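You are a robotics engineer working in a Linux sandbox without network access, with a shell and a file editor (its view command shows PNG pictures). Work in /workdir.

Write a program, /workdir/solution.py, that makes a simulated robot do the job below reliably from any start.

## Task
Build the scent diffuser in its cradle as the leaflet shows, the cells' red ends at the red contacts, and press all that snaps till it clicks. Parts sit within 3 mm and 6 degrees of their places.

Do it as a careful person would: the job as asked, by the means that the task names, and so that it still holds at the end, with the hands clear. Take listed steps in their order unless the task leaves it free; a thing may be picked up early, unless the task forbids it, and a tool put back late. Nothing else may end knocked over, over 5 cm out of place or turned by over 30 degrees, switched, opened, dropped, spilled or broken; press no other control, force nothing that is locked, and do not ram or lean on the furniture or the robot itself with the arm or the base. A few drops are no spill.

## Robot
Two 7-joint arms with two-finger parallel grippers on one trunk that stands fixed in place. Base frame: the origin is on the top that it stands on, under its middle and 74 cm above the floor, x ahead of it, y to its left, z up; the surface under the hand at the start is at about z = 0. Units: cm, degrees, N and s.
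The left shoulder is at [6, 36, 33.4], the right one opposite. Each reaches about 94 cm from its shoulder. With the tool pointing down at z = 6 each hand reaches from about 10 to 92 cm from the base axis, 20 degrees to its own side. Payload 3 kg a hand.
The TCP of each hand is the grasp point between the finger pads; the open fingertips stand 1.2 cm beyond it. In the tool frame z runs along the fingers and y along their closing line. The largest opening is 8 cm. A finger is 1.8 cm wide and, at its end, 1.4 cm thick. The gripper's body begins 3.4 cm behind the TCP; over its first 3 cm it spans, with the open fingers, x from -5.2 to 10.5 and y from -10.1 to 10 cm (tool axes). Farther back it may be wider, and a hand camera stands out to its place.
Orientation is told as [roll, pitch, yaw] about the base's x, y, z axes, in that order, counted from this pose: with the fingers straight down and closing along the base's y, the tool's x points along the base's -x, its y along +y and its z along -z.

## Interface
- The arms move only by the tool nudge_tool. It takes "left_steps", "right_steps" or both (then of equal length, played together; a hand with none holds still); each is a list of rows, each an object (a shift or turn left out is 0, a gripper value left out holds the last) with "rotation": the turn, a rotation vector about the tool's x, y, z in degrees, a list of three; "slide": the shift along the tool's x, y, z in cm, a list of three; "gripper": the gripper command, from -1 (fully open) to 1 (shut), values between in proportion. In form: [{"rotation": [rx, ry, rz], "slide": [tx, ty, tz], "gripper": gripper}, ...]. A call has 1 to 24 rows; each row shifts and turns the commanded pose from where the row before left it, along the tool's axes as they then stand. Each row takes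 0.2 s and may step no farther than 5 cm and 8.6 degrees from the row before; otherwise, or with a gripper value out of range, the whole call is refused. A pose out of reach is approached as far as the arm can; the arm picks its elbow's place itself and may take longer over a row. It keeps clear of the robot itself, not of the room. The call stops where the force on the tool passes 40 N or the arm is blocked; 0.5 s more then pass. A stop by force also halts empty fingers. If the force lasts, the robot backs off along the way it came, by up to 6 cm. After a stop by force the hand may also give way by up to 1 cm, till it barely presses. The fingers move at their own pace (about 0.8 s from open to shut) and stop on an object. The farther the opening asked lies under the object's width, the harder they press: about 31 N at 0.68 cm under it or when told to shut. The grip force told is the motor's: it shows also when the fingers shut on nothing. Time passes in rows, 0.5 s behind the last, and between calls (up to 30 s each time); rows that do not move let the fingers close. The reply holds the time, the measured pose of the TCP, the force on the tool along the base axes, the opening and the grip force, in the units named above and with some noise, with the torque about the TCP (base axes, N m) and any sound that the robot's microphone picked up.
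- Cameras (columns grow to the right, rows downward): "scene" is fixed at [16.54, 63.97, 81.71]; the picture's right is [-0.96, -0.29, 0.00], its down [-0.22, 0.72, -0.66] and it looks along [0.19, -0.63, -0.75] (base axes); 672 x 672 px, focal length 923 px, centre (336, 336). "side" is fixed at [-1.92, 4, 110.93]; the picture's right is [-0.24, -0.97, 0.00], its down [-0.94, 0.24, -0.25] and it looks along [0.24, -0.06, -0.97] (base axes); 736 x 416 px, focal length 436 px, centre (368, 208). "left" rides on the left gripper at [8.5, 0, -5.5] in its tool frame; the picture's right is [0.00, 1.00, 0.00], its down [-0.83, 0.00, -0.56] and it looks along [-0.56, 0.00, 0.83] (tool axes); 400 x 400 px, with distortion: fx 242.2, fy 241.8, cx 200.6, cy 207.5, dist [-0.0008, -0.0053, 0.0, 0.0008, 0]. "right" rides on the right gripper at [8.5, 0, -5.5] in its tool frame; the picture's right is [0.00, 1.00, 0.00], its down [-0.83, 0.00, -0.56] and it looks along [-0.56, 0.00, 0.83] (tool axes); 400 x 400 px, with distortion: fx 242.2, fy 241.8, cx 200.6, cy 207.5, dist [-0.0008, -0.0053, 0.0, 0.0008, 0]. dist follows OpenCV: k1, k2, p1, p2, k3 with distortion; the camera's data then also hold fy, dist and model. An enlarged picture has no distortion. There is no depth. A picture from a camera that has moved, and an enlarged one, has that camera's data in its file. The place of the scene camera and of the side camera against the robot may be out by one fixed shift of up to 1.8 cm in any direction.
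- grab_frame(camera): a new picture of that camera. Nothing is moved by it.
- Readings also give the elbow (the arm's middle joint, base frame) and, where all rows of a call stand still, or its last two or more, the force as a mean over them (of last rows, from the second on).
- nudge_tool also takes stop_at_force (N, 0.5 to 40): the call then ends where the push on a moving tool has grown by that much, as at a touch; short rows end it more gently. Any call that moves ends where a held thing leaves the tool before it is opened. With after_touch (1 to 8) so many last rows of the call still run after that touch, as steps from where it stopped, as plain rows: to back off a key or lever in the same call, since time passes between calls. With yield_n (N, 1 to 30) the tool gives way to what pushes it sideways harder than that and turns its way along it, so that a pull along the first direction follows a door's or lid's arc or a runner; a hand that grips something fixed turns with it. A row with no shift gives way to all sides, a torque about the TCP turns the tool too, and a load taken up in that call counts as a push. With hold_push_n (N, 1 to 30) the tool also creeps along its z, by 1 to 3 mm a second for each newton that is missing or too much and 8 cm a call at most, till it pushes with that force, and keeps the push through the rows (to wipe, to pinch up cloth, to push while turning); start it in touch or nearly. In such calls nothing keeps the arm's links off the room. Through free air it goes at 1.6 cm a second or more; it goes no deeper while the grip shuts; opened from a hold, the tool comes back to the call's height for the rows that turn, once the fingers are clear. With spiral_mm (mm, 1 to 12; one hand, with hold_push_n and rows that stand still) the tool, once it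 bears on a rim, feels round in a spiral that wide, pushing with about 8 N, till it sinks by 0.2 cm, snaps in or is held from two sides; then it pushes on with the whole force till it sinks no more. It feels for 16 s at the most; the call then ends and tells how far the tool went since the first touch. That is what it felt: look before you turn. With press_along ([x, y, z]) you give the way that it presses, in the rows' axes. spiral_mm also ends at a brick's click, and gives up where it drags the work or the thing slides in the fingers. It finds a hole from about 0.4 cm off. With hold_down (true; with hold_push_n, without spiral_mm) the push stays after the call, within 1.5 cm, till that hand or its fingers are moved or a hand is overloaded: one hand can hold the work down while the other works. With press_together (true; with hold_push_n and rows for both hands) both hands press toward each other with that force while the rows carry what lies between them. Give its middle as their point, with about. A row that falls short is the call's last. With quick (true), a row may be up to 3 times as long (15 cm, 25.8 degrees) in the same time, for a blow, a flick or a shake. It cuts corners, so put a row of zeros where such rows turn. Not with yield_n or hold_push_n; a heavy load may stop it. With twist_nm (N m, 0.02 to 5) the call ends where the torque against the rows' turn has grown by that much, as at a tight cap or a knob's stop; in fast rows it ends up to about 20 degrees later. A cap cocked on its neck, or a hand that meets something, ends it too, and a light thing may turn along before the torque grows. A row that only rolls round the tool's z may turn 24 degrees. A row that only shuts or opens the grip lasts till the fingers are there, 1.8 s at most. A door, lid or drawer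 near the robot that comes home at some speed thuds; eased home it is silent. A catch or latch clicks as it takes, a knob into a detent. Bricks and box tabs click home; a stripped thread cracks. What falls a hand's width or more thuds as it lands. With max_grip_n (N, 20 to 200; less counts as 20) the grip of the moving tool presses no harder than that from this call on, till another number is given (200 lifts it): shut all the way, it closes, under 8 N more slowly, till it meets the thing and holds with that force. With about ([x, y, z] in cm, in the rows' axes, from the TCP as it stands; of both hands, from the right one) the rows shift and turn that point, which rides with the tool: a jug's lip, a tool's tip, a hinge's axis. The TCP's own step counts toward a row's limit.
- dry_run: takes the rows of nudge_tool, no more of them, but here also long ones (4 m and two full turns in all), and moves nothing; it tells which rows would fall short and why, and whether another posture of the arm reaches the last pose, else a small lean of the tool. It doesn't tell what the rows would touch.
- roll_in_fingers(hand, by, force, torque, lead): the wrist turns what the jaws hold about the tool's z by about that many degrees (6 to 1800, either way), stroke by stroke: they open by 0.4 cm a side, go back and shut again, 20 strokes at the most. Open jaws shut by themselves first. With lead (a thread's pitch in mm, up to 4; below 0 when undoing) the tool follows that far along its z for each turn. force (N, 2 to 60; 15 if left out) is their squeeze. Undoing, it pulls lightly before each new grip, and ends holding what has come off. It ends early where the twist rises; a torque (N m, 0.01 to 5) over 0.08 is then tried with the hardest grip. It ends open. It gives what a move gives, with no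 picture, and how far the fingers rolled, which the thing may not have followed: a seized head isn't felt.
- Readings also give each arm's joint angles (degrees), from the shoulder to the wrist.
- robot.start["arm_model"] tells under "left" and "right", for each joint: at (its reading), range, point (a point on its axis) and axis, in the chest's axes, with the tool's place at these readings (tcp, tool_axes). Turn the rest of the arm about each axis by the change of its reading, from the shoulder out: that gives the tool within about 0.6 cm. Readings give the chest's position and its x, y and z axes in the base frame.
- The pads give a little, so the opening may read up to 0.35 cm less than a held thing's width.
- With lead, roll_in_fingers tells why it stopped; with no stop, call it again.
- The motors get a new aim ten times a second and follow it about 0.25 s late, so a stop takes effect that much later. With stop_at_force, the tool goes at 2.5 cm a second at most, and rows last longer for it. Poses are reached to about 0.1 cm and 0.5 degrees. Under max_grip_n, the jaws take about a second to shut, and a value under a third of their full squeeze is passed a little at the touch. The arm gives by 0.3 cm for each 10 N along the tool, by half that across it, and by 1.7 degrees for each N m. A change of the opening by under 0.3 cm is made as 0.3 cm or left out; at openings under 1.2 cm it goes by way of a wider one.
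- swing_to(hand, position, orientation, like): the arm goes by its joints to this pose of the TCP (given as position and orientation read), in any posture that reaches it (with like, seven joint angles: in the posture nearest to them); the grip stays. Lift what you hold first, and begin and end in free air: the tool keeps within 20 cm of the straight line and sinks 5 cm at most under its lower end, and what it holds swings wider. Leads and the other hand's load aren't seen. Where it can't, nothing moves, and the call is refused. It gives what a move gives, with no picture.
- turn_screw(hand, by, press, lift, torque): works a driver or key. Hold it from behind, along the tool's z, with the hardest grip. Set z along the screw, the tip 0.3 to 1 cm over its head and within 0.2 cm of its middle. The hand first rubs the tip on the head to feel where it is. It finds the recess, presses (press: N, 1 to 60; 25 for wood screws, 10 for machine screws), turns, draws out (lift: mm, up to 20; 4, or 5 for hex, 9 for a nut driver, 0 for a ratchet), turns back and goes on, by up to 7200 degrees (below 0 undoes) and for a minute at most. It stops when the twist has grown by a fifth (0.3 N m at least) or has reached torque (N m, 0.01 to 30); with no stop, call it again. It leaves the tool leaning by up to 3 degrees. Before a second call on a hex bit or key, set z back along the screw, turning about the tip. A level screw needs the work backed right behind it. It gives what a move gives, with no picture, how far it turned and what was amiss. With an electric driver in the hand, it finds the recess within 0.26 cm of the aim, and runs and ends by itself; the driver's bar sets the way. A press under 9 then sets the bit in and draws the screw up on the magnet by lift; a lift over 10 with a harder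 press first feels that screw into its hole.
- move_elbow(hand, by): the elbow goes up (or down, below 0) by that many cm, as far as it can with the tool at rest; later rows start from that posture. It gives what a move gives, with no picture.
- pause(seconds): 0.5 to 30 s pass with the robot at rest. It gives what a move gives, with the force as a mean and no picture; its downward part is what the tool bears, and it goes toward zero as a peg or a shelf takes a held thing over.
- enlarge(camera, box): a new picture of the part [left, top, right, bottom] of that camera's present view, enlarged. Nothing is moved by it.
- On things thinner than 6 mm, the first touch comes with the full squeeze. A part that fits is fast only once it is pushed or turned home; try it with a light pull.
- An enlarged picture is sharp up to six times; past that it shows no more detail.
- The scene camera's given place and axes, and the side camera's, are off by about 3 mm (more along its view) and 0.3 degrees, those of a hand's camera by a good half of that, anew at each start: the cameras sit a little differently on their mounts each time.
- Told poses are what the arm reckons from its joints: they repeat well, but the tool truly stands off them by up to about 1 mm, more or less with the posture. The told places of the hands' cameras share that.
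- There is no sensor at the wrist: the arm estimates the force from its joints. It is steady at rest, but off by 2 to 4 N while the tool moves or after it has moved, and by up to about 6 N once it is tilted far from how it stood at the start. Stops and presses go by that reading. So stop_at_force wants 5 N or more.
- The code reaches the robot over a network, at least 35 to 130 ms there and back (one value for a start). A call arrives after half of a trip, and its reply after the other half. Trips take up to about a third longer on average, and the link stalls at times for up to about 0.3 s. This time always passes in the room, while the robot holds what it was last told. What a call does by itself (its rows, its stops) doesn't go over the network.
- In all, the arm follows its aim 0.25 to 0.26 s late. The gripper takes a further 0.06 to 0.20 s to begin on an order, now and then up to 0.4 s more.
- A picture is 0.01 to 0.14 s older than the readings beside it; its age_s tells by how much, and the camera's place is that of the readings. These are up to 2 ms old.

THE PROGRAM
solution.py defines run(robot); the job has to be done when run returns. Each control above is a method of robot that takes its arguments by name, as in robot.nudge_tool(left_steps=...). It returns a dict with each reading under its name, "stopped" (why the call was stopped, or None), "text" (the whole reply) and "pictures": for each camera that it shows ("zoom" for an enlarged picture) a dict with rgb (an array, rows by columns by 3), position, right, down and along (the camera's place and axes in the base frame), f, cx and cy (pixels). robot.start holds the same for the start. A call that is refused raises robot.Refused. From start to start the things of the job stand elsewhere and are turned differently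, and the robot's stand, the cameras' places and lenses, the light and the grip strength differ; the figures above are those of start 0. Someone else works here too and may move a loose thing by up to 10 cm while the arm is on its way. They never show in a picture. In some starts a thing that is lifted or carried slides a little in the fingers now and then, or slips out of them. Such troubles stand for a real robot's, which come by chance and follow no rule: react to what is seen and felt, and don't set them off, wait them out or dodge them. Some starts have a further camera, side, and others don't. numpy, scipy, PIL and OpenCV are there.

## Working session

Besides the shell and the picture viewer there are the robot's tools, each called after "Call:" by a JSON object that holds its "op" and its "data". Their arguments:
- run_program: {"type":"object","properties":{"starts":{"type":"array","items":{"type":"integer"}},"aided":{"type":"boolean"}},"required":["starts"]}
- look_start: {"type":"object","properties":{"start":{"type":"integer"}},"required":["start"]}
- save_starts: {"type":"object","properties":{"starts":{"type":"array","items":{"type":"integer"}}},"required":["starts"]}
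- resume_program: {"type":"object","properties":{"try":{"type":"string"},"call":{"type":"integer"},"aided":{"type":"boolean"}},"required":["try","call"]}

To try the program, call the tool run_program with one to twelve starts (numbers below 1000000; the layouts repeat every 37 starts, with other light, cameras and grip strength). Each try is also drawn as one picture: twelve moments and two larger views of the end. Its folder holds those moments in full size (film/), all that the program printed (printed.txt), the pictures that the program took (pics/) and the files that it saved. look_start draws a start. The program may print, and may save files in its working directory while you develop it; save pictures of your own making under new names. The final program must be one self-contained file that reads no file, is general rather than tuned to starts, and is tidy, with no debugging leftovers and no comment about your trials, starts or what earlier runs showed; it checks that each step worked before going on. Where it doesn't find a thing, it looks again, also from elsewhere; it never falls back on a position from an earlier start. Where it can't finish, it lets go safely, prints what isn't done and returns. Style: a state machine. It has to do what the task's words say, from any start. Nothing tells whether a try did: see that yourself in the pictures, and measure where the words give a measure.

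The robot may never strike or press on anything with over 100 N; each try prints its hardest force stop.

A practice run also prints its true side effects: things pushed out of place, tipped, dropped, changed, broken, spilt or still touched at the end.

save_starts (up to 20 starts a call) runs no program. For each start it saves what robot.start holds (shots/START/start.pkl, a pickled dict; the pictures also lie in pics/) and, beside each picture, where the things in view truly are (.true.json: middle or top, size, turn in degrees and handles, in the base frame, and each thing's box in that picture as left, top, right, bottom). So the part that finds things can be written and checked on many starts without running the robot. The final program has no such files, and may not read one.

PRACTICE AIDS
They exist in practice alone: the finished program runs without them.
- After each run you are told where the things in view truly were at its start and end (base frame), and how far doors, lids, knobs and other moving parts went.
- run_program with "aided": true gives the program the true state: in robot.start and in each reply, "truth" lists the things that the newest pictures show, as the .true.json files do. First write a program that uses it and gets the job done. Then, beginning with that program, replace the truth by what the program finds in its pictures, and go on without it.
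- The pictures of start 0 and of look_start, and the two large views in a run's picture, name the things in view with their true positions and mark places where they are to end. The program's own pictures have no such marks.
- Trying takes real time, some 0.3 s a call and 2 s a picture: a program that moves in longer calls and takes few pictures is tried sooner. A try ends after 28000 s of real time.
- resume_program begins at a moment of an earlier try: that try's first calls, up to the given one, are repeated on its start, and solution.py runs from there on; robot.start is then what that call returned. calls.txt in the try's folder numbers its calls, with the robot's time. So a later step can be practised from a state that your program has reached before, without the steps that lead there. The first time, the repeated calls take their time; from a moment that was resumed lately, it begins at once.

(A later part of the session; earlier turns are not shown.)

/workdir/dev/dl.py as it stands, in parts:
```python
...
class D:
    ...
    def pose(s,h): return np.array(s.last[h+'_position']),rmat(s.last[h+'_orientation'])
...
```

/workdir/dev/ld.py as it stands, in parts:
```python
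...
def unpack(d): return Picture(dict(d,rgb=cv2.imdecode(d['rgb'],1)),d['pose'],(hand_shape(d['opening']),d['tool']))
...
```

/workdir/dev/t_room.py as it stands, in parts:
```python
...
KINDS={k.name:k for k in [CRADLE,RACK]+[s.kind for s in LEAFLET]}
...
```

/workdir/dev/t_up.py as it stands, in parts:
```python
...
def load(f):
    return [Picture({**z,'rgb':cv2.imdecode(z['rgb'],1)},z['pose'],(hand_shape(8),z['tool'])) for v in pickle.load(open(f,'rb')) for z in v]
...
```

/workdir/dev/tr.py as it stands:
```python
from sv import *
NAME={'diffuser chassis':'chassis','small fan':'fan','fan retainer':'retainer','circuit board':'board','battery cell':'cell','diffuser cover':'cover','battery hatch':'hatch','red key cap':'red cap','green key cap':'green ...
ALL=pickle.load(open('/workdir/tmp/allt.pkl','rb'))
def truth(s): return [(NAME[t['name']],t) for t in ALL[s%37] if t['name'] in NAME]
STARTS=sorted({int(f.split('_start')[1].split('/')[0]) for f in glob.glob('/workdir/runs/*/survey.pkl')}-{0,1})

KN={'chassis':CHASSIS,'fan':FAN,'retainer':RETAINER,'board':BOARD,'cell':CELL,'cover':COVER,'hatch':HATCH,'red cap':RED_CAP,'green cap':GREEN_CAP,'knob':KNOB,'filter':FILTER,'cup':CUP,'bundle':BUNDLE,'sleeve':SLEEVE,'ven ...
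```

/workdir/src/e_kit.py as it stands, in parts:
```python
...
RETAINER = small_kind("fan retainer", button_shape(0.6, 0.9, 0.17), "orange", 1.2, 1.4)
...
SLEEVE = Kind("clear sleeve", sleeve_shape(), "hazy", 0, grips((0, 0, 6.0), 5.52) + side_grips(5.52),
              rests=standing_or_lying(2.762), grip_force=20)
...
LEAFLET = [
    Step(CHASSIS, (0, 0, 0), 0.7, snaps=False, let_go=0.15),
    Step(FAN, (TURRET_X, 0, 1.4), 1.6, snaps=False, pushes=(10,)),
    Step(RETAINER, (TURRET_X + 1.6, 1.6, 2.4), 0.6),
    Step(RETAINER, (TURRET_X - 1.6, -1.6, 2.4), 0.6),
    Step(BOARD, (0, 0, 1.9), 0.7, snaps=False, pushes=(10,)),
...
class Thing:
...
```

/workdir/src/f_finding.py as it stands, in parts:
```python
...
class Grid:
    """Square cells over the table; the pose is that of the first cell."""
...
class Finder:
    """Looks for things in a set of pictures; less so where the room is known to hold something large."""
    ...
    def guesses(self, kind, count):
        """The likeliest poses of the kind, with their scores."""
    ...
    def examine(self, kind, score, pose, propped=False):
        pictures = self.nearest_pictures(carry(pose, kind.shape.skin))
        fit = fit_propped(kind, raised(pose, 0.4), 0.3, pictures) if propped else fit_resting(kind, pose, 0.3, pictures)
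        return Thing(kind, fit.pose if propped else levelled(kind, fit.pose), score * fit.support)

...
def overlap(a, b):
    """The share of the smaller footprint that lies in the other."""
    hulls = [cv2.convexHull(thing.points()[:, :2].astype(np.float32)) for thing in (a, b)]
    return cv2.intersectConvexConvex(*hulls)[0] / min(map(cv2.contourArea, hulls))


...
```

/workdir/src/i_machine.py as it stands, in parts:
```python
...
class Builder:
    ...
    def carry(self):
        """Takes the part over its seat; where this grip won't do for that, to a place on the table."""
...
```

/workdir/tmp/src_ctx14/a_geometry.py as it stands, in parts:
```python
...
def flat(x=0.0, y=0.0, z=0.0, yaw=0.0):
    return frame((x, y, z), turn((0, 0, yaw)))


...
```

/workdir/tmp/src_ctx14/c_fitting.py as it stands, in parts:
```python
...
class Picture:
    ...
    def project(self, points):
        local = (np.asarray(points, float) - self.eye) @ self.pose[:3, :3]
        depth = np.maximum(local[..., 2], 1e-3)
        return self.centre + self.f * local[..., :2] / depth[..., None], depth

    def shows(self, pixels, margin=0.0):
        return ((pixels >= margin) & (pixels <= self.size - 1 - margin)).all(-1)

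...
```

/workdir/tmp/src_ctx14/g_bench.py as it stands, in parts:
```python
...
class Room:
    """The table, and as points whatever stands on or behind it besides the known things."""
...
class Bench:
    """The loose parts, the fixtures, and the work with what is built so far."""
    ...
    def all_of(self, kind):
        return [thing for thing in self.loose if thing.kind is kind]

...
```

Call:
{"op": "run_program", "data": {"starts": [3001,3005,3010,3016,3022,3028], "aided": true}}

```text
start 3001: the program ran to its end; ended at 1768 s after 1034 calls; force stops 0; side effects: none; picture: runs/060_start3001/film.png
truly, at the start (base frame, cm): diffuser chassis middle [15.9, 14.3, 1.6], turned -31.0 degrees; small fan middle [49.5, -10.2, 0.5], turned -20.0 degrees; circuit board middle [42.5, 19.3, 1.4], turned 74.0 degrees; filter pad middle [49.5, -23.0, 0.5], turned 169.0 degrees; scented tube bundle middle [41.8, -28.9, 3.4], turned 116.0 degrees; fan retainer middle [21.1, -15.3, 0.5], turned 93.0 degrees; fan retainer middle [37.5, -4.3, 0.5], turned 22.0 degrees; battery cell middle [45.1, 4.2, 0.7], turned -123.0 degrees; battery cell middle [56.8, 13.7, 0.7], turned -82.0 degrees; diffuser cover middle [12.4, -13.7, 1.7], turned -81.0 degrees; battery hatch middle [57.1, 25.8, 0.8], turned -176.0 degrees; speed knob middle [31.4, 24.8, 0.8], turned -155.0 degrees; green key cap middle [35.6, 8.2, 0.6], turned -7.0 degrees; red key cap middle [45.4, -41.0, 0.6], turned 167.0 degrees; turret cup middle [32.6, -27.6, 1.7], turned 82.0 degrees; clear sleeve middle [39.8, -12.8, 2.8], turned -92.0 degrees
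truly, at the end (base frame, cm): diffuser chassis middle [29.5, -6.0, 2.2], turned -90.0 degrees; small fan middle [29.5, -11.6, 2.6], turned -90.0 degrees; circuit board middle [42.5, 19.3, 1.4], turned 74.0 degrees; filter pad middle [49.5, -23.0, 0.5], turned 169.0 degrees; scented tube bundle middle [41.8, -28.9, 3.4], turned 116.0 degrees; fan retainer middle [31.1, -13.1, 3.6], turned 109.0 degrees; fan retainer middle [37.2, -11.1, 0.5], turned -5.0 degrees; battery cell middle [45.1, 4.2, 0.7], turned -123.0 degrees; battery cell middle [56.8, 13.7, 0.7], turned -82.0 degrees; diffuser cover middle [12.4, -13.7, 1.7], turned -81.0 degrees; battery hatch middle [57.1, 25.8, 0.8], turned -176.0 degrees; speed knob middle [31.4, 24.8, 0.8], turned -155.0 degrees; green key cap middle [35.6, 8.2, 0.6], turned -7.0 degrees; red key cap middle [45.4, -41.0, 0.6], turned 167.0 degrees; turret cup middle [32.6, -27.6, 1.7], turned 82.0 degrees; clear sleeve middle [40.1, -13.1, 2.8], turned -4.0 degrees
Not done: fan retainer, circuit board, cell, cell, cover, battery hatch, red key cap, green key cap, speed knob, filter pad, turret cup, tube bundle, clear sleeve, vent cap

start 3005: the program ran to its end; ended at 1183 s after 978 calls; force stops 0; side effects: none; picture: runs/060_start3005/film.png
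truly, at the start (base frame, cm): diffuser chassis middle [11.6, 19.5, 1.6], turned -5.0 degrees; small fan middle [56.3, 42.7, 0.5], turned 67.0 degrees; circuit board middle [18.5, 45.0, 1.4], turned -131.0 degrees; filter pad middle [17.5, 3.1, 0.5], turned -121.0 degrees; scented tube bundle middle [39.7, -20.4, 3.4], turned 89.0 degrees; fan retainer middle [29.7, 36.8, 0.5], turned 110.0 degrees; fan retainer middle [38.1, 55.7, 0.5], turned -4.0 degrees; battery cell middle [35.0, 26.1, 0.7], turned -66.0 degrees; battery cell middle [29.4, 33.0, 0.7], turned -173.0 degrees; diffuser cover middle [20.3, -10.6, 1.7], turned 154.0 degrees; battery hatch middle [43.0, 36.6, 0.8], turned 136.0 degrees; speed knob middle [41.6, 26.0, 0.8], turned 135.0 degrees; green key cap middle [24.3, 6.3, 0.6], turned 129.0 degrees; red key cap middle [41.1, 4.7, 0.6], turned 85.0 degrees; turret cup middle [42.5, 12.5, 1.7], turned 141.0 degrees; clear sleeve middle [49.1, -6.3, 2.8], turned -39.0 degrees
truly, at the end (base frame, cm): diffuser chassis middle [29.5, 14.0, 2.2], turned -90.0 degrees; small fan middle [29.6, 8.6, 2.6], turned 0.0 degrees; circuit board middle [18.5, 45.0, 1.4], turned -131.0 degrees; filter pad middle [17.5, 3.1, 0.5], turned -121.0 degrees; scented tube bundle middle [39.7, -20.4, 3.4], turned 89.0 degrees; fan retainer middle [31.1, 6.9, 3.6], turned 140.0 degrees; fan retainer middle [24.0, 8.0, 0.6], turned 96.0 degrees; battery cell middle [35.0, 26.1, 0.7], turned -66.0 degrees; battery cell middle [29.4, 33.0, 0.7], turned -173.0 degrees; diffuser cover middle [20.3, -10.6, 1.7], turned 154.0 degrees; battery hatch middle [43.0, 36.6, 0.8], turned 136.0 degrees; speed knob middle [41.6, 26.0, 0.8], turned 135.0 degrees; green key cap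 middle [24.3, 6.3, 0.6], turned 129.0 degrees; red key cap middle [41.1, 4.7, 0.6], turned 85.0 degrees; turret cup middle [42.5, 12.5, 1.7], turned 141.0 degrees; clear sleeve middle [49.1, -6.3, 2.8], turned -39.0 degrees
Not done: fan retainer, circuit board, cell, cell, cover, battery hatch, red key cap, green key cap, speed knob, filter pad, turret cup, tube bundle, clear sleeve, vent cap

start 3010: the program ran to its end; ended at 2586 s after 2337 calls; force stops 0; side effects: none; picture: runs/060_start3010/film.png
truly, at the start (base frame, cm): diffuser chassis middle [13.3, 14.6, 1.6], turned -155.0 degrees; small fan middle [43.4, 7.8, 0.5], turned 60.0 degrees; circuit board middle [31.3, 35.9, 1.4], turned -66.0 degrees; filter pad middle [44.2, -7.2, 0.5], turned 99.0 degrees; scented tube bundle middle [31.8, -33.3, 3.4], turned 95.0 degrees; fan retainer middle [42.6, 2.2, 0.5], turned 43.0 degrees; fan retainer middle [55.2, 32.4, 0.5], turned 152.0 degrees; battery cell middle [34.9, 20.7, 0.7], turned 10.0 degrees; battery cell middle [42.6, 18.6, 0.7], turned 87.0 degrees; diffuser cover middle [16.4, -18.3, 1.7], turned -15.0 degrees; battery hatch middle [36.7, 45.4, 0.8], turned 105.0 degrees; speed knob middle [27.2, 22.9, 0.8], turned 14.0 degrees; green key cap middle [31.9, -17.4, 0.6], turned -69.0 degrees; red key cap middle [37.6, 4.8, 0.6], turned -70.0 degrees; turret cup middle [15.5, -3.5, 1.7], turned -128.0 degrees; clear sleeve middle [60.9, -27.9, 2.8], turned 96.0 degrees
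truly, at the end (base frame, cm): diffuser chassis middle [29.5, 4.0, 2.2], turned -90.0 degrees; small fan middle [29.4, -1.4, 2.6], turned 90.0 degrees; circuit board middle [29.5, 4.1, 4.0], turned -91.0 degrees; filter pad middle [29.4, -1.5, 4.9], turned -156.0 degrees; scented tube bundle middle [29.3, -1.5, 8.9], turned 54.0 degrees; fan retainer middle [31.1, -3.1, 3.6], turned 70.0 degrees; fan retainer middle [27.9, 0.1, 3.6], turned 69.0 degrees; battery cell middle [30.6, 9.6, 2.9], turned -90.0 degrees; battery cell middle [28.4, 9.6, 2.9], turned -90.0 degrees; diffuser cover middle [29.5, 4.0, 3.2], turned -90.0 degrees; battery hatch middle [29.5, 9.6, 4.8], turned -90.0 degrees; speed knob middle [30.3, 4.1, 5.3], turned 95.0 degrees; green key cap middle [28.2, 5.2, 5.1], turned -162.0 degrees; red key cap middle [28.1, 3.0, 5.1], turned 6.0 degrees; clear sleeve middle [29.4, -1.5, 9.7], turned -82.0 degrees; vent cap middle [29.4, -1.5, 13.5], turned -19.0 degrees
The diffuser is built.

start 3016: the program ran to its end; ended at 2021 s after 1913 calls; force stops 1, the hardest at 52 N; side effects: none; picture: runs/060_start3016/film.png
truly, at the start (base frame, cm): diffuser chassis middle [26.1, 19.6, 1.6], turned -167.0 degrees; small fan middle [50.4, -22.1, 0.5], turned 97.0 degrees; circuit board middle [45.7, 29.2, 1.4], turned -154.0 degrees; filter pad middle [39.1, -17.5, 0.5], turned -115.0 degrees; scented tube bundle middle [40.7, -42.6, 3.4], turned 95.0 degrees; fan retainer middle [24.4, 11.2, 0.5], turned -98.0 degrees; fan retainer middle [54.3, 28.1, 0.5], turned 50.0 degrees; battery cell middle [39.2, 7.9, 0.7], turned 133.0 degrees; battery cell middle [40.0, -5.8, 0.7], turned -138.0 degrees; diffuser cover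 middle [23.1, -26.5, 1.7], turned -48.0 degrees; battery hatch middle [41.8, 18.0, 0.8], turned -123.0 degrees; speed knob middle [48.7, 18.4, 0.8], turned 13.0 degrees; green key cap middle [47.1, -12.8, 0.6], turned -86.0 degrees; red key cap middle [44.2, 2.9, 0.6], turned 88.0 degrees; turret cup middle [41.9, -29.2, 1.7], turned -157.0 degrees; clear sleeve middle [52.0, -34.6, 2.8], turned -71.0 degrees
truly, at the end (base frame, cm): diffuser chassis middle [29.5, -6.0, 2.2], turned -90.0 degrees; small fan middle [29.6, -11.5, 2.6], turned -90.0 degrees; circuit board middle [29.5, -6.0, 4.0], turned -90.0 degrees; filter pad middle [29.6, -11.4, 4.9], turned -81.0 degrees; scented tube bundle middle [29.7, -11.5, 8.9], turned 126.0 degrees; fan retainer middle [31.1, -13.1, 3.6], turned -52.0 degrees; fan retainer middle [27.9, -9.9, 3.6], turned 45.0 degrees; battery cell middle [28.5, -0.4, 2.9], turned -89.0 degrees; battery cell middle [30.7, -0.4, 2.9], turned -90.0 degrees; diffuser cover middle [29.5, -6.0, 3.2], turned -90.0 degrees; battery hatch middle [29.5, -0.4, 4.8], turned -90.0 degrees; speed knob middle [30.3, -6.0, 5.3], turned -43.0 degrees; green key cap middle [28.2, -4.9, 5.1], turned -10.0 degrees; red key cap middle [28.2, -7.1, 5.1], turned 44.0 degrees; turret cup middle [29.6, -11.5, 6.1], turned -162.0 degrees; clear sleeve middle [29.6, -11.5, 9.7], turned -114.0 degrees
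The diffuser is built.

start 3022: the program ran to its end; ended at 1318 s after 1171 calls; force stops 0; side effects: none; picture: runs/060_start3022/film.png
truly, at the start (base frame, cm): diffuser chassis middle [16.6, 16.7, 1.6], turned 25.0 degrees; small fan middle [23.4, 36.9, 0.5], turned -133.0 degrees; circuit board middle [41.6, 45.4, 1.4], turned 85.0 degrees; filter pad middle [44.8, -19.3, 0.5], turned -175.0 degrees; scented tube bundle middle [34.6, -17.7, 3.4], turned 111.0 degrees; fan retainer middle [44.8, 11.3, 0.5], turned -42.0 degrees; fan retainer middle [18.1, 26.4, 0.5], turned 79.0 degrees; battery cell middle [42.5, 4.1, 0.7], turned 58.0 degrees; battery cell middle [40.8, 16.2, 0.7], turned 31.0 degrees; diffuser cover middle [22.4, -22.2, 1.7], turned -84.0 degrees; battery hatch middle [36.2, 33.8, 0.8], turned -107.0 degrees; speed knob middle [32.3, 23.1, 0.8], turned -75.0 degrees; green key cap middle [37.0, -3.4, 0.6], turned -110.0 degrees; red key cap middle [23.5, 3.8, 0.6], turned -7.0 degrees; turret cup middle [41.2, -35.4, 1.7], turned -17.0 degrees; clear sleeve middle [44.9, -11.6, 2.8], turned -115.0 degrees
truly, at the end (base frame, cm): diffuser chassis middle [13.8, -1.7, 1.6], turned -26.0 degrees; small fan middle [18.8, -4.1, 2.0], turned 154.0 degrees; circuit board middle [41.6, 45.4, 1.4], turned 85.0 degrees; filter pad middle [44.8, -19.3, 0.5], turned -175.0 degrees; scented tube bundle middle [34.6, -17.7, 3.4], turned 111.0 degrees; fan retainer middle [20.9, -3.3, 3.0], turned 4.0 degrees; fan retainer middle [38.0, -2.0, 0.5], turned 142.0 degrees; battery cell middle [42.5, 4.1, 0.7], turned 58.0 degrees; battery cell middle [40.8, 16.2, 0.7], turned 31.0 degrees; diffuser cover middle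 [22.4, -22.2, 1.7], turned -84.0 degrees; battery hatch middle [36.2, 33.8, 0.8], turned -107.0 degrees; speed knob middle [32.3, 23.1, 0.8], turned -75.0 degrees; green key cap middle [15.5, -10.5, 0.6], turned -123.0 degrees; red key cap middle [23.5, 3.8, 0.6], turned -7.0 degrees; turret cup middle [41.2, -35.4, 1.7], turned -17.0 degrees; clear sleeve middle [44.8, -12.9, 2.8], turned -94.0 degrees
Not done: fan retainer, circuit board, cell, cell, cover, battery hatch, red key cap, green key cap, speed knob, filter pad, turret cup, tube bundle, clear sleeve, vent cap

start 3028: the program ran to its end; ended at 3432 s after 2959 calls; force stops 0; side effects: none; picture: runs/060_start3028/film.png
truly, at the start (base frame, cm): diffuser chassis middle [27.7, 34.0, 1.6], turned -74.0 degrees; small fan middle [21.9, 13.8, 0.5], turned 125.0 degrees; circuit board middle [39.5, 47.9, 1.4], turned -51.0 degrees; filter pad middle [38.4, 16.0, 0.5], turned 110.0 degrees; scented tube bundle middle [28.7, -28.3, 3.4], turned 55.0 degrees; fan retainer middle [36.7, 20.8, 0.5], turned -20.0 degrees; fan retainer middle [43.9, 30.2, 0.5], turned 44.0 degrees; battery cell middle [38.2, 27.4, 0.7], turned -48.0 degrees; battery cell middle [45.7, 40.2, 0.7], turned -93.0 degrees; diffuser cover middle [11.0, -15.9, 1.7], turned -57.0 degrees; battery hatch middle [58.4, 37.5, 0.8], turned -113.0 degrees; speed knob middle [45.6, 34.1, 0.8], turned -95.0 degrees; green key cap middle [41.9, 2.4, 0.6], turned -162.0 degrees; red key cap middle [43.7, 10.3, 0.6], turned -34.0 degrees; turret cup middle [50.0, -20.5, 1.7], turned 175.0 degrees; clear sleeve middle [40.6, -27.2, 2.8], turned -139.0 degrees
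truly, at the end (base frame, cm): diffuser chassis middle [29.5, 9.1, 2.2], turned -90.0 degrees; small fan middle [29.5, 3.6, 2.6], turned 180.0 degrees; circuit board middle [29.5, 9.1, 4.0], turned -91.0 degrees; filter pad middle [29.5, 3.6, 4.9], turned 95.0 degrees; scented tube bundle middle [29.5, 3.5, 8.9], turned 54.0 degrees; fan retainer middle [27.9, 5.2, 3.6], turned 174.0 degrees; battery cell middle [30.6, 14.7, 2.9], turned -90.0 degrees; battery cell middle [28.4, 14.7, 2.9], turned -90.0 degrees; diffuser cover middle [29.5, 9.1, 3.2], turned -90.0 degrees; battery hatch middle [29.5, 14.7, 4.8], turned 90.0 degrees; speed knob middle [30.3, 9.1, 5.3], turned -15.0 degrees; green key cap middle [28.3, 10.2, 5.1], turned 152.0 degrees; red key cap middle [28.2, 8.0, 5.1], turned 88.0 degrees; turret cup middle [29.5, 3.6, 6.1], turned -90.0 degrees; clear sleeve middle [29.5, 3.6, 9.7], turned -68.0 degrees; vent cap middle [29.5, 3.6, 13.5], turned -18.0 degrees
The diffuser is built.
```

```bash
cd /workdir && python dev/dig.py 060_start3001 060_start3005 060_start3022 | cut -c1-185; grep -h "passed its" runs/060_start3016/log.txt | cut -c1-220; grep -h TRIAL runs/060_*/log.txt
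```

```text
##### /workdir/runs/060_start3001
2reta ~ slid #211 t215.2 (held 12.2s) align [0. 0.05 0.88] -> [-1.84 -1.27 7.95] [ 37.2 -11.1 0.5] y-5.0 t0 w2.41 tcp[ 32.97 -13.51 7.17]
2reta !! align: TEST DROP [ 1.83 -0.25] 48 call 212 t 217 [32.97,-13.51,7.16] w2.41
3reta !! grasp: the fingers didn't get round the part call 329 t 397 [37.4,-11.19,10.74] w7.96
3reta !! grasp: the fingers didn't get round the part call 344 t 456 [37.41,-11.11,10.91] w7.99
3reta !! plan: no way to take the part call 344 t 456 [37.41,-11.11,10.91] w7.99
3reta !! grasp: the fingers didn't get round the part call 460 t 646 [37.35,-11.23,10.82] w7.99
3reta WAY retainer was 29 t0 now 34 t90 y-93 at [ 37.56 -11.17 0.6 ] [ 37.2 -11.1 0.5] y-5.0 t0
3reta WAY retainer was 13 t90 now 37 t0 y90 at [ 37.38 -11.16 0.45] [ 37.2 -11.1 0.5] y-5.0 t0
3reta !! grasp: the fingers didn't get round the part call 498 t 809 [37.37,-11.08,10.85] w7.99
3reta !! grasp: the fingers didn't get round the part call 513 t 867 [37.24,-11.17,10.93] w7.99
3reta !! plan: no way to take the part call 513 t 867 [37.24,-11.17,10.93] w7.99
3reta !! grasp: the fingers didn't get round the part call 628 t 1051 [37.44,-11.23,10.9] w7.99
3reta !! grasp: the fingers didn't get round the part call 637 t 1090 [37.34,-11.15,10.93] w7.99
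3reta !! plan: no way to take the part call 637 t 1090 [37.34,-11.15,10.93] w7.99
3reta !! plan: no way to take the part call 687 t 1159 None
   ...
3reta !! grasp: the fingers didn't get round the part call 836 t 1383 [37.37,-11.18,10.89] w7.96
3reta !! plan: no way to take the part call 836 t 1383 [37.37,-11.18,10.89] w7.96
3reta ~ moved #895 grasp clear sleeve [ 39.8 -12.8 2.8] y-92.0 t90 -> [ 40.2 -13. 2.7] y-3.0 t90
3reta !! grasp: the fingers didn't get round the part call 897 t 1500 [37.32,-11.1,10.82] w7.99
3reta !! grasp: the fingers didn't get round the part call 906 t 1539 [37.37,-11.2,10.89] w7.96
3reta !! plan: no way to take the part call 906 t 1539 [37.37,-11.2,10.89] w7.96
3reta !! grasp: the fingers didn't get round the part call 1021 t 1720 [37.43,-11.11,10.87] w7.99
3reta !! grasp: the fingers didn't get round the part call 1030 t 1760 [37.37,-11.16,10.89] w7.99
3reta END todo 14 call 1034 t 1768 real 4807
##### /workdir/runs/060_start3005
1fan ~ slid #191 t204.3 (held 6.9s) carry [0.01 0.01 0.87] -> [ 0.07 -0. 1.2 ] [31. 7.2 5.7] y0.0 t1 w3.87 tcp[31.01 7.13 6.9 ]
2reta ~ slid #253 t261.4 (held 15.0s) align [ 0.09 -0.06 0.91] -> [-2.78 -1.92 6.61] [39.4 7.6 0.6] y31.0 t89 w2.39 tcp[36.91 4.99 7.09]
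2reta !! align: TEST DROP [ 5.83 -1.73] 48 call 254 t 263 [36.91,4.99,7.09] w2.39
2reta WAY retainer was -10 t0 now 62 t90 y-148 at [39.51 7.53 0.6 ] [39.4 7.6 0.6] y32.0 t90
3reta WAY retainer was 40 t90 now 47 t90 y33 at [39.49 7.44 0.6 ] [39.4 7.6 0.6] y32.0 t90
   ...
3reta ~ slid #441 t518.5 (held 13.6s) set_down [-0.4 0.01 0.98] -> [-0.08 0.08 1.19] [ 62.9 -30.5 0.5] y-66.0 t0 w3.17 tcp[ 62.49 -30.93 1.54]
3reta ~ slid #465 t542.3 (held 3.9s) carry [0.14 0.09 1.01] -> [ 1.52 -0.49 7.66] [ 51. -33. 0.5] y-60.0 t0 w0.0 tcp[ 51.87 -31.63 8.15]
3reta !! carry: the hand was stopped on its way call 465 t 542 [51.87,-31.63,8.15] w0.0
3reta ~ slid #543 t642.0 (held 12.9s) align [-0.02 0.04 1.03] -> [ 0.18 -1.94 5.42] [31.1 6.9 3.6] y140.0 t0 w2.37 tcp[27.37 9.56 7.09]
3reta !! align: TEST DROP [-0.71 -0.58] 48 call 544 t 644 [27.37,9.56,7.09] w2.37
3reta !! plan: no way to take the part call 600 t 689 None
3reta !! plan: no way to take the part call 642 t 745 None
   ...
3reta END todo 14 call 978 t 1183 real 3726
##### /workdir/runs/060_start3022
1fan ~ slid #194 t204.6 (held 8.1s) align [0.04 0.01 0.81] -> [0.1 0.03 1.05] [29.6 -1.5 4.5] y90.0 t0 w3.92 tcp[29.57 -1.62 5.55]
3reta !! grasp: the fingers didn't get round the part call 300 t 312 [18.21,26.45,6.27] w7.97 | 025_retainer_approach_at s s0.84 n107
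3reta ~ slid #326 t350.0 (held 12.4s) set_down [ 0.61 -0.06 1.13] -> [ 3.42 1.73 10.56] [42.3 -8.9 0.6] y48.0 t90 w0.0 tcp[ 44.08 -10.67 11.55]
3reta ~ moved #326 set_down clear sleeve [ 44.9 -11.6 2.8] y-115.0 t90 -> [ 44.8 -12.1 2.8] y-95.0 t90
3reta !! set_down: the hand was stopped on its way call 326 t 350 [44.08,-10.67,11.55] w0.0
3reta PERCH retainer s0.53 at [36.89 -3.39 0.81] y90 t13 true ['[31.1 -3.1 3.6] y-72.0 t0', '[42.3 -8.9 0.6] y48.0 t90']
3reta ~ moved #467 grasp green key cap [37. -3.4 0.6] y-110.0 t0 -> [36.9 -3.4 3.2] y-110.0 t0
3reta ~ slid #471 t534.0 (held 2.2s) carry [-0.4 5.77 1.12] -> [0.02 5.73 2.72] [31.1 -3.1 3.6] y-72.0 t0 w1.25 tcp[36.96 -3.53 5.98]
3reta ~ moved #471 carry green key cap [36.9 -3.4 3.2] y-110.0 t0 -> [37. -3.3 4.8] y-110.0 t0
3reta ~ slid #472 t535.4 (held 3.6s) carry [0.02 5.73 2.72] -> [ 4.65 -1.28 2.91] [31.1 -3.1 3.6] y-72.0 t0 w1.25 tcp[27.87 -0.09 7.09]
3reta ~ moved #472 carry green key cap [37. -3.3 4.8] y-110.0 t0 -> [27.9 0. 5.9] y-81.0 t6
3reta ~ slid #474 t536.5 (held 4.7s) align [ 4.65 -1.28 2.91] -> [ 4.97 -1.33 5.81] [31.1 -3.1 3.6] y-72.0 t0 w1.25 tcp[27.9 -0.14 10.02]
3reta ~ moved #474 align green key cap [27.9 0. 5.9] y-81.0 t6 -> [27.9 -0.1 8.8] y-81.0 t6
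3reta ~ slid #476 t538.7 (held 6.9s) align [ 4.97 -1.33 5.81] -> [ 1.11 -1.45 5.1 ] [31.1 -3.1 3.6] y-72.0 t0 w1.25 tcp[27.91 -0.52 7.14]
3reta ~ moved #476 align green key cap [27.9 -0.1 8.8] y-81.0 t6 -> [28.3 -1.1 6.2] y-89.0 t48
3reta ~ moved #477 align green key cap [28.3 -1.1 6.2] y-89.0 t48 -> [28.9 -1.8 3.7] y-76.0 t0
3reta !! align: TEST DROP [-0.13 -0.44] 35 call 478 t 541 [27.9,-0.54,7.13] w2.35
3reta PERCH retainer s0.50 at [31.02 -3.09 3.49] y120 t1 true ['[31.1 -3.1 3.6] y-72.0 t0', '[42.3 -8.9 0.6] y48.0 t90']
3reta ~ moved #618 grasp chassis [29.5 4. 2.2] y-90.0 t0 -> [29.5 3.9 4.5] y-90.0 t2
3reta ~ moved #618 grasp fan [29.5 -1.6 2.6] y90.0 t0 -> [29.5 -1.7 5.1] y90.0 t2
  ......
3reta ~ slid #902 t1056.6 (held 16.6s) set_down [-0.2 -0.12 1.12] -> [-0.4 0.02 1.09] [52. 29.4 0.5] y136.0 t0 w3.16 tcp[51.55 29.25 1.56]
3reta !! align: the work doesn't show call 940 t 1104 [27.91,0.02,7.01] w1.1 | 098_retainer_align_work s0 s0.19 n967
3reta !! align: the work doesn't show call 949 t 1109 [27.97,-0.14,6.96] w1.1 | 101_retainer_align_work s0 s0.23 n854
   ...
3reta END todo 14 call 1171 t 1318 real 1783
     # 1675  row 1 (right hand): the force on the tool passed its limit at 52 N (the readings are from after the stop)  F[-0.8 -0.3  4.6] w5.46
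    TRIAL [-0.02] [ 9.3  16.12  2.8 ] y-170 t180
    TRIAL [-0.02, 0.12] [40.96 26.74  2.8 ] y-36 t0
    TRIAL [0.01] [ 6.56 16.03  2.8 ] y23 t180
    TRIAL [0.01, 0.125] [44.96 26.44  2.8 ] y-59 t0
    TRIAL [-0.01] [37.51 23.07  2.8 ] y-9 t180
    TRIAL [-0.01, 0.1] [41.09 26.79  2.8 ] y-18 t0
```

```bash
cd /workdir && grep -n "call 326" -B8 -A14 runs/060_start3022/log.txt | cut -c1-330; echo; grep -n "call 478" -A4 runs/060_start3022/log.txt | cut -c1-330; echo ---3001; grep -n "call 329" -B7 runs/060_start3001/log.txt | cut -c1-330; echo ---3005;  grep -n "call 600" -B3 runs/060_start3005/log.txt | cut -c1-330; echo ---3016; grep -n "# 1675" -B7 -A6 runs/060_start3016/log.txt | cut -c1-220
```

```text
55-  !! grasp: the fingers didn't get round the part call 300 t 312 (array([18.21, 26.45,  6.27]), 7.97, [34.3, 54.4, 44.1, 98.8, -9.2, 49.4, 74.6])
56-  plan retainer right cost 1.4 at [17.98 26.49  1.74] yaw -225 lean 27 final False call 300
57-    026_retainer_approach_at s0.81 n116 p1 d[ 0.01 -0.1  -0.    0.09  0.11 -0.  ]
58-    027_retainer_carry_held s0.80 n78 p1 d[ 0.04  0.04  0.05 -0.15  0.08  0.  ]
59-  carry cost 7.0 stage [ 59. -33.   0.] [29.2, 55.4, 44.5, 113.5, -30.8, 17.0, -49.6]
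60-     # 326  row 15 (right hand): the held thing left the tool {'heard': 'thud'} F[-1.5 -0.6  1.6] w0.0
61-     ~ slid #326 t350.0 (held 12.4s) set_down [ 0.61 -0.06  1.13] -> [ 3.42  1.73 10.56] [42.3 -8.9  0.6] y48.0 t90 w0.0 tcp[ 44.08 -10.67  11.55]
62-     ~ moved #326 set_down clear sleeve [ 44.9 -11.6   2.8] y-115.0 t90 -> [ 44.8 -12.1   2.8] y-95.0 t90
63:  !! set_down: the hand was stopped on its way call 326 t 350 (array([ 44.08, -10.67,  11.55]), 0.0, [24.0, 8.6, 8.9, 146.8, 66.9, 23.5, -120.0])
64-  found 14/14 in 32s cap(49,4)0.42 hatch(36,34)0.36 cap(37,-3)0.36 bundle(34,-17)0.36 cover(22,-22)0.35 cap(23,4)0.35 sleeve(48,-12)0.31 cup(41,-35)0.31 knob(32,23)0.30 cell(41,16)0.27 pad(45,-19)0.25 cell(42,4)0.23 board(42,45)0.20 retainer(75,63)0.10
65-  found 14/14 in 34s hatch(36,34)0.39 bundle(34,-18)0.39 cap(49,4)0.38 cover(22,-22)0.37 pad(45,-19)0.32 cap(37,-3)0.31 knob(32,23)0.31 cup(41,-35)0.31 cap(23,4)0.30 sleeve(48,-12)0.30 cell(41,16)0.30 board(42,45)0.22 cell(42,4)0.22 retainer(75,63)0.07
66-    028_retainer_look_for_perched s0.53 n221 p12 d[-0.16  0.35 -0.73 12.26  2.79  0.69] of 232 in 11s
67-  PERCH retainer s0.53 at [36.89 -3.39  0.81] y90 t13 true ['[31.1 -3.1  3.6] y-72.0 t0', '[42.3 -8.9  0.6] y48.0 t90'] 
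68-  plan retainer right cost 0.4 at [36.93 -3.59  1.73] yaw -269 lean 13 final True call 451
69-     ~ moved #467 grasp green key cap [37.  -3.4  0.6] y-110.0 t0 -> [36.9 -3.4  3.2] y-110.0 t0
70-    029_retainer_carry_held s0.39 n103 p1 d[0.15 0.   0.08 0.64 7.34 0.  ] #1 of [0.32 0.39 0.21 0.2 ]
71-     ~ slid #471 t534.0 (held 2.2s) carry [-0.4   5.77  1.12] -> [0.02 5.73 2.72] [31.1 -3.1  3.6] y-72.0 t0 w1.25 tcp[36.96 -3.53  5.98]
72-     ~ moved #471 carry green key cap [36.9 -3.4  3.2] y-110.0 t0 -> [37.  -3.3  4.8] y-110.0 t0
73-     ~ slid #472 t535.4 (held 3.6s) carry [0.02 5.73 2.72] -> [ 4.65 -1.28  2.91] [31.1 -3.1  3.6] y-72.0 t0 w1.25 tcp[27.87 -0.09  7.09]
74-     ~ moved #472 carry green key cap [37.  -3.3  4.8] y-110.0 t0 -> [27.9  0.   5.9] y-81.0 t6
75-  carry cost 0.2 seat [19.7, 15.3, 33.8, 153.4, -7.0, 11.5, -61.3]
76-    030_retainer_align_held s0.37 n112 p1 d[ 0.   -0.03  0.01 -0.09 -0.06 -0.  ] #0 of [0.37 0.4  0.28 0.25]
77-     ~ slid #474 t536.5 (held 4.7s) align [ 4.65 -1.28  2.91] -> [ 4.97 -1.33  5.81] [31.1 -3.1  3.6] y-72.0 t0 w1.25 tcp[27.9  -0.14 10.02]

82:  !! align: TEST DROP [-0.13 -0.44] 35 call 478 t 541 (array([27.9 , -0.54,  7.13]), 2.35, [39.9, 22.2, 26.8, 135.4, -45.2, 58.3, -17.5])
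83-  found 14/14 in 32s cap(49,4)0.45 cover(22,-22)0.39 bundle(34,-17)0.39 cap(23,4)0.36 hatch(36,34)0.36 sleeve(48,-12)0.35 cup(41,-35)0.32 knob(32,23)0.32 cell(41,16)0.28 pad(45,-19)0.26 cell(42,4)0.26 board(42,46)0.20 retainer(76,62)0.12 cap(38,-3)0.04
84-  found 13/14 in 33s cap(49,4)0.41 hatch(36,34)0.41 cover(22,-22)0.41 bundle(35,-18)0.39 pad(45,-19)0.34 cap(23,4)0.34 knob(32,23)0.34 sleeve(48,-12)0.33 cup(41,-35)0.30 cell(41,16)0.30 cell(43,4)0.23 board(42,45)0.22 retainer(75,63)0.09
85-    031_retainer_look_for_perched s0.50 n247 p12 d[ 0.11  0.8  -0.74 -0.58  0.23 -0.  ] of 471 in 12s
86-  PERCH retainer s0.50 at [31.02 -3.09  3.49] y120 t1 true ['[31.1 -3.1  3.6] y-72.0 t0', '[42.3 -8.9  0.6] y48.0 t90'] 
---3001
44-     # 307 push 8   F[-1.9  4.1  7.8] w1.1 off[0.02 0.01 0.22]
45-     # 308 push 15  {'heard': 'snap'} F[-1.7  6.4 14.2] w1.08 off[0.01 0.05 0.09]
46-    TRUE fan retainer [6.98 1.67 3.  ] y-161 t0 clicked
47-== step 3 fan retainer call 312 t 338 real 460
48-  plan retainer right cost 12.3 at [ 37.33 -11.16   2.  ] yaw -241 lean 38 final False call 312
49-    025_retainer_approach_at s0.57 n107 p1 d[ 0.11 -0.   -0.01 -0.   -0.    0.  ]
50-     # 326  row 5 (right hand): touch  F[-1.7 -0.4  5. ] w2.74
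51:  !! grasp: the fingers didn't get round the part call 329 t 397 (array([ 37.4 , -11.19,  10.74]), 7.96, [1.0, 15.7, 48.3, 143.6, -57.4, 59.8, -23.9])
52:  plan retainer left cost 14.3 at [ 37.44 -11.16   1.97] yaw -241 lean 30 final True call 329
---3005
102-     ~ slid #543 t642.0 (held 12.9s) align [-0.02  0.04  1.03] -> [ 0.18 -1.94  5.42] [31.1  6.9  3.6] y140.0 t0 w2.37 tcp[27.37  9.56  7.09]
103-  !! align: TEST DROP [-0.71 -0.58] 48 call 544 t 644 (array([27.37,  9.56,  7.09]), 2.37, [53.5, 40.1, 24.7, 107.0, -44.7, 83.7, -15.8])
104-  found 14/14 in 30s hatch(43,37)0.57 cap(50,-19)0.47 cap(41,5)0.43 cover(20,-11)0.39 cap(24,6)0.35 sleeve(47,-9)0.35 bundle(40,-20)0.34 cell(35,26)0.33 cup(43,12)0.31 knob(42,26)0.31 cell(29,33)0.30 retainer(24,8)0.30 pad(18,3)0.26 board(19,45)0.21
105:  !! plan: no way to take the part call 600 t 689 None
---3016
316-    TRUE clear sleeve [41.56 22.74  2.2 ] y120 t90 
317-  plan sleeve right cost 1.4 at [ 53.6  -49.41   2.76] yaw -60 lean 46 final False call 1635
318-    139_sleeve_approach_at s0.37 n493 p4 d[-0.35 -0.07 -0.05 -0.04 -0.03  0.35] #0 of [0.37 0.38]
319-    140_sleeve_carry_held s0.44 n529 p4 d[-0.04  0.04  0.02 -0.94 -0.09  0.  ] #0 of [0.44 0.43 0.43 0.26]
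320-  carry cost 6.9 stage [ 56. -51.   0.] [-14.2, 40.0, -11.5, 107.0, 31.9, 77.8, 14.5]
321-    141_sleeve_set_down_held s0.41 n530 p4 d[ 0.05 -0.03  0.02 -0.05  0.04  0.  ] #0 of [0.41 0.41 0.41 0.21]
322-     ~ slid #1673 t1789.4 (held 11.4s) set_down [1.62 0.08 1.52] -> [2.7  0.04 2.12] [ 55.9 -51.2   3.4] y-148.0 t0 w5.46 tcp[ 56.22 -50.9    6.8 ]
323:     # 1675  row 1 (right hand): the force on the tool passed its limit at 52 N (the readings are from after the stop)  F[-0.8 -0.3  4.6] w5.46
324-  !! set_down: the hand didn't get to the place call 1675 t 1791 (array([ 56.17, -50.97,   6.81]), 5.46, [-44.3, 26.2, 22.0, 132.4, 87.2, 29.5, -147.4])
325-    142_sleeve_carry_held s0.32 n476 p4 d[ 0.95  0.04  0.57 -0.25  1.59  0.  ] #1 of [0.18 0.32 0.32 0.33]
326-  carry cost 6.9 stage [ 56. -51.   0.] [-44.3, 26.2, 22.0, 132.4, 87.3, 29.5, -147.5]
327-    143_sleeve_set_down_held s0.40 n465 p4 d[ 0.46  0.08  0.02 -1.4   0.08  0.  ] #2 of [0.19 0.21 0.4  0.4 ]
328-    TRUE clear sleeve [44.96 26.44  2.8 ] y-59 t0 
329-  plan cap right cost 1.8 at [ 24.58 -41.58   2.25] yaw -21 lean 30 final True call 1696
```

```bash
cd /workdir && cat dev/t_plan.py | head -40; ls dev | tr '\n' ' '; grep -n "def cradle_shape" -A14 src/b_shapes.py; ls runs/060_start3005/*.pkl | grep -v "/f[0-9]" | xargs -n1 basename | tr '\n' ' '; ls runs/060_start3022/*.pkl | grep -v "/f[0-9]" | xargs -n1 basename | tr '\n' ' '
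```

```text
from t_room import *
import os
LAST={}
for f in sorted(glob.glob('/workdir/runs/*/found0.pkl')):
    s=int(f.split('_start')[1].split('/')[0])
    if os.path.exists(f.replace('found0','survey')) and len(pickle.load(open(f,'rb')))==19: LAST[s%37]=s
def sim(s,make=bench_of):
    b=make(s); at=None; out=[]; t0=time.time(); B=Builder.__new__(Builder); B.bench,B.hands,B.patience=b,HANDS,60
    for n,main in enumerate(LEAFLET):
        txt=''; odd=False; B.todo=LEAFLET[n:]
        for k in range(11):
            step,early=B.soon_shut_in() or (TRIAL if main.kind is SLEEVE and b.sleeve_needs_trial() else main,None)
            p=Planner(b,HANDS,step,early).best_pickup(at)
            if early: txt+='EARLY-'+step.kind.name.split()[-1]+'-'; odd=True
            if p is None: txt+='NONE'+str(b.all_of(step.kind)[0].pose[:2,3].round()); odd=True; b.loose.remove(b.all_of(main.kind)[0]); d=Destination(0,np.eye(4),True); break
            brush=not np.isfinite(tightness(b.surroundings([p.thing.pose[:3,3]],p.thing),p.tool(),p.opening()))
            at=p.hand; b.loose.remove(p.thing); d=Planner(b,HANDS,step,early).destination(p.hand,p.grip,p.thing.pose[:3,3]); lean=angle_between(p.tool()[:3,2],-UP)
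            txt+=('T' if step is TRIAL else '')+f'{p.hand.side[0]}{p.cost:.0f}'+(f'/{lean:.0f}d' if lean>3 else '')+(f'n{p.nudge.aside},{p.nudge.skew},{p.nudge.lift}' if p.nudge.cost() else '')+('BRUSH'+str(p.thing.pose[:2,3].round()))*brush+(f'>{d.cost:.0f}' if d.seat else f'~,')
            odd|=p.cost>6 or brush or d.seat and d.cost>6
            if d.seat and step is TRIAL: b.loose.append(p.thing); b.note_trial(.11*len(b.sleeve_trials)); txt+=','; continue
            if d.seat: break
            b.loose.append(Thing(step.kind,d.pose))
        else: txt+='LOOP'; odd=True; d=Destination(0,np.eye(4),True); b.loose.remove(b.all_of(main.kind)[0])
        b.built.append(Thing(main.kind,flat(*main.seat)@d.pose))
        if odd: out.append(main.kind.name.split()[-1][:4]+':'+txt)
    return f'{s} ({b.work[0,3]:.0f},{b.work[1,3]:.0f}) {time.time()-t0:.0f}s '+' '.join(out)
if __name__=='__main__':
    from multiprocessing import Pool
    cv2.setNumThreads(1); print(len(LAST),[k for k in range(37) if k not in LAST])
    with Pool(2) as P:
        for r in P.imap(sim,[int(a) for a in sys.argv[1:]] or [LAST[k] for k in sorted(LAST)],1): print(r,flush=True)
__pycache__ cal1.py cal2.py core.py dig.py dig2.py dl.py exp.py hooks.py ld.py p_cover.py p_drop.py p_drop2.py p_pad.py p_probe.py p_probe2.py p_self.py p_sing.py p_t2.py p_topple.py p_trace.py p_trial.py p_tum.py pfit.py pfit2.py q.py rect.py refine.py snaps.py stats.py sub.py sv.py t_112.py t_135.py t_137.py t_84.py t_check.py t_find.py t_find2.py t_lb.py t_lb2.py t_ly.py t_ly2.py t_ly3.py t_ly4.py t_none.py t_pad2.py t_perch0.py t_perch1.py t_perch2.py t_perch3.py t_perch4.py t_plan.py t_probe.py t_room.py t_s2.py t_share.py t_sing.py t_slv.py t_tum.py t_tum2.py t_tum3.py t_tum4.py t_tum5.py t_two.py t_up.py t_up2.py t_wrist.py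 tr.py 22:def cradle_shape():
23-    shape = Shape().box(both(9.55), both(3.645), (0, 0.58), posts=False)
24-    for a in SIDES:
25-        shape.box((a * 9.55, a * 11.65), both(1.18), (0, 0.35), posts=False)
26-        shape.block((a * 10.2, a * 11.1), both(0.45), (0, 0.6))
27-        for x, y in [((8.82, 9.52), both(3.585)), ((5.58, 8.76), (2.936, 3.636)), ((5.58, 8.76), (-3.636, -2.936))]:
28-            shape.box((a * x[0], a * x[1]), y, (0.6, 1.06))
29-            shape.box((a * (x[0] + 0.15), a * (x[1] - 0.15)), (y[0] + 0.15, y[1] - 0.15), (1.06, 1.29),
30-                      foot=False, posts=False)
31-    return shape
32-
33-
34-def rack_shape():
35-    shape = Shape().box(both(3.7), both(2.17), (0, 0.3), posts=False)
36-    for a, b in itertools.product(SIDES, SIDES):
found0.pkl found1.pkl found10.pkl found11.pkl found12.pkl found2.pkl found3.pkl found4.pkl found5.pkl found6.pkl found7.pkl found8.pkl found9.pkl state_157.pkl state_223.pkl state_304.pkl state_310.pkl state_374.pkl state_380.pkl state_384.pkl state_413.pkl state_443.pkl state_51.pkl state_515.pkl state_600.pkl state_642.pkl state_684.pkl state_726.pkl state_768.pkl state_810.pkl state_852.pkl state_894.pkl state_936.pkl state_96.pkl state_978.pkl survey.pkl survey1.pkl survey10.pkl survey11.pkl survey2.pkl survey3.pkl survey4.pkl survey5.pkl survey6.pkl survey7.pkl survey8.pkl survey9.pkl found0.pkl found1.pkl found2.pkl found3.pkl found4.pkl found5.pkl perch_451.pkl perch_604.pkl state_108.pkl state_1127.pkl state_151.pkl state_219.pkl state_279.pkl state_300.pkl state_451.pkl state_51.pkl state_604.pkl state_829.pkl state_835.pkl state_864.pkl state_875.pkl state_904.pkl survey.pkl survey1.pkl survey2.pkl survey3.pkl survey4.pkl survey5.pkl 
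```

View /workdir/runs/060_start3001/f025_retainer_approach_at.jpg

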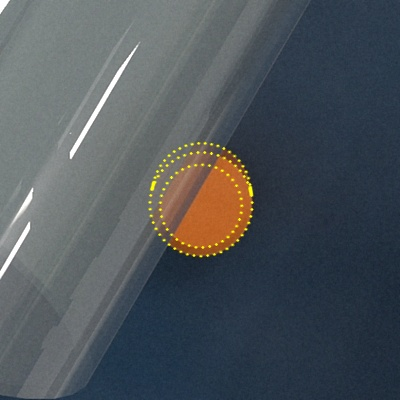

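```bash
cd /workdir/dev && cat core.py ld.py | head -50; cat t_room.py | head -30
```

```text
import glob
for _f in sorted(glob.glob('/workdir/src/*.py')): exec(compile(open(_f).read(),_f,'exec'))
np.set_printoptions(precision=3,suppress=True,linewidth=200)
def campose(c):
    A=np.c_[c['right'],c['down'],c['along']]; u,_,v=np.linalg.svd(A); return frame(c['position'],u@v)
def overlay(pic,bodies,blockers=(),size=None,gain=1.4,pad=25,flip=True):
    im=np.clip(pic.rgb[:,:,::-1]*gain,0,255).astype(np.uint8); U=[]
    for sh,po in bodies:
        P,T,_=visible_edges(sh,po,pic.eye,blockers); u=pic.project(P)[0]; U.append(u[pic.shows(u)])
    U=np.vstack(U)
    if len(U)==0: return np.zeros((size or 100,size or 100,3),np.uint8)
    lo=U.min(0)-pad;hi=U.max(0)+pad; k=(size or 600)/(hi-lo).max(); W,H=((hi-lo)*k).astype(int)
    im=cv2.warpAffine(im,np.array([[k,0,-k*lo[0]],[0,k,-k*lo[1]]]),(W,H),flags=cv2.INTER_CUBIC)
    for u in (U-lo)*k: cv2.circle(im,(int(u[0]*16),int(u[1]*16)),14,(0,255,255),-1,cv2.LINE_AA,4)
    return im[::-1,::-1].copy() if flip else im
exec(open('/workdir/dev/core.py').read())
import pickle
def unpack(d): return Picture(dict(d,rgb=cv2.imdecode(d['rgb'],1)),d['pose'],(hand_shape(d['opening']),d['tool']))
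def load(f):
    pose,cov,fp,s,pics,bl,built=pickle.load(open(f,'rb')); return pose,cov,fp,s,[unpack(p) for p in pics],bl,built
from tr import *
import time
from types import SimpleNamespace as NS
KINDS={k.name:k for k in [CRADLE,RACK]+[s.kind for s in LEAFLET]}
def fake(side):
    h=Hand.__new__(Hand); h.side=side; h.outward=1 if side=='left' else -1; h.shoulder=np.array([6,36*h.outward,33.4]); h.roll_middle=-45*h.outward; h.shunned=[]; h.opening=8
    h.pose=h.pose_at(38,65*h.outward,44); return h
HANDS=[fake('left'),fake('right')]
def bench_of(s):
    found=[Thing(KINDS[n],p) for n,p in pickle.load(open((sorted(glob.glob(f'/workdir/runs/*_start{s}/found0.pkl')) or [f'/workdir/tmp/found_{s}.pkl'])[-1],'rb'))]
    F=Finder(sum(survey(s),[]),Grid(flat(-8,-100),(90,180),.25)); b=Bench(); b.room=Room(F,found,HANDS)
    b.loose=[t for t in found if t.kind not in(CRADLE,RACK)]; b.fixtures=[t for t in found if t.kind is RACK]
    c=[t for t in found if t.kind is CRADLE][0]; b.work=flat(*c.pose[:2,3],.6,wrapped(heading(c.pose[:3,0])+90,180)-90); return b
def plot(b,k=3):
    im=np.zeros((125*k,240*k,3),np.uint8); px=lambda P:(np.c_[(125-P[:,1])*k,(105-P[:,0])*k]).astype(int)
    for u in px(b.room.grid.places(*np.nonzero(b.room.bare))): cv2.circle(im,tuple(u),1,(60,40,30),-1)
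    P=b.room.points[np.argsort(b.room.points[:,2])]; C=cv2.applyColorMap(np.clip(P[:,2:]*8,0,255).astype(np.uint8),cv2.COLORMAP_JET)[:,0]
    for u,c in zip(px(P),C): cv2.circle(im,tuple(u),1,c.tolist(),-1)
    for t in b.loose+b.fixtures+b.placed(): cv2.polylines(im,[cv2.convexHull(px(t.points()).astype(np.int32))],True,(255,255,255))
    return im
if __name__=='__main__':
    ims=[]
    for s in STARTS[:9]:
        t0=time.time(); b=bench_of(s); print(s,len(b.room.points),round(heading(b.room.grid.pose[:3,0])),round(heading(b.work[:3,0])+90),f'{time.time()-t0:.1f}s'); ims.append(plot(b)); pickle.dump((b.room.__dict__),open(f'/workdir/tmp/room_{s}.pkl','wb'))
    mont(ims,3,640)
```

```bash
cd /workdir/dev && cat > t_near.py <<'EOF'
from t_room import *
def state(path):
    D=pickle.load(open('/workdir/runs/'+path,'rb')); L=lambda ts:[Thing(KINDS[n],p) for n,p in ts]; B=Bench()
    B.work,B.loose,B.fixtures,B.built=D['work'],L(D['loose']),L(D['fixtures']),L(D['built'])
    R=B.room=Room.__new__(Room); R.grid=Grid.__new__(Grid); R.grid.pose,R.grid.cell,R.grid.size,R.bare,R.points=D['room']; R.open=R.bare; B.first_room=R
    return B,LEAFLET[17-D['todo']:]
def pics(path): return [unpack(p) for v in pickle.load(open('/workdir/runs/'+path,'rb')) for p in v]
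if __name__=='__main__':
    B,todo=state('060_start3022/state_451.pkl'); sl=B.all_of(SLEEVE)[0]; print(carry(sl.pose,(0,0,3.4)))
    for k in (1,2):
        P=pics(f'060_start3022/survey{k}.pkl'); F=Finder(P,Grid(flat(-10,-105),(95,195),.25),B.first_room)
        print([(round(s,2),p[:2,3]) for s,p in F.guesses(RETAINER,6)])
        t=F.examine(RETAINER,1,flat(42.3,-8.9)); print(t.rating,t.pose[:3,3],overlap(t,sl))
    D=pickle.load(open('/workdir/runs/060_start3022/perch_451.pkl','rb')); Q=[unpack(p) for p in D['pics']]
    F=Finder(Q,Grid(flat(29,-25),(30,30),.25)); print([(round(s,2),p[:2,3]) for s,p in F.guesses(RETAINER,4)])
    t=F.examine(RETAINER,1,flat(42.3,-8.9)); print(t.rating,t.pose[:3,3],overlap(t,sl))
    ims=[]
    for p in P+Q:
        u=p.project(np.array([[42.3,-8.9,.6]]))[0][0]
        if p.shows(u[None],20)[0]:
            r=int(3*p.f/np.linalg.norm(p.eye-(42.3,-8.9,0))); ims.append(cv2.resize(cv2.getRectSubPix(np.clip(p.rgb[:,:,::-1]*1.3,0,255).astype(np.uint8),(2*r,2*r),tuple(map(float,u))),(160,160)))
    cv2.imwrite('/workdir/tmp/v.png',np.hstack(ims))
EOF
python t_near.py
```

```text
[ 44.712 -11.837   2.762]Traceback (most recent call last):
  File "/workdir/dev/t_near.py", line 11, in <module>
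    P=pics(f'060_start3022/survey{k}.pkl'); F=Finder(P,Grid(flat(-10,-105),(95,195),.25),B.first_room)
  File "/workdir/dev/t_near.py", line 7, in pics
    def pics(path): return [unpack(p) for v in pickle.load(open('/workdir/runs/'+path,'rb')) for p in v]
                            ^^^^^^
NameError: name 'unpack' is not defined
```

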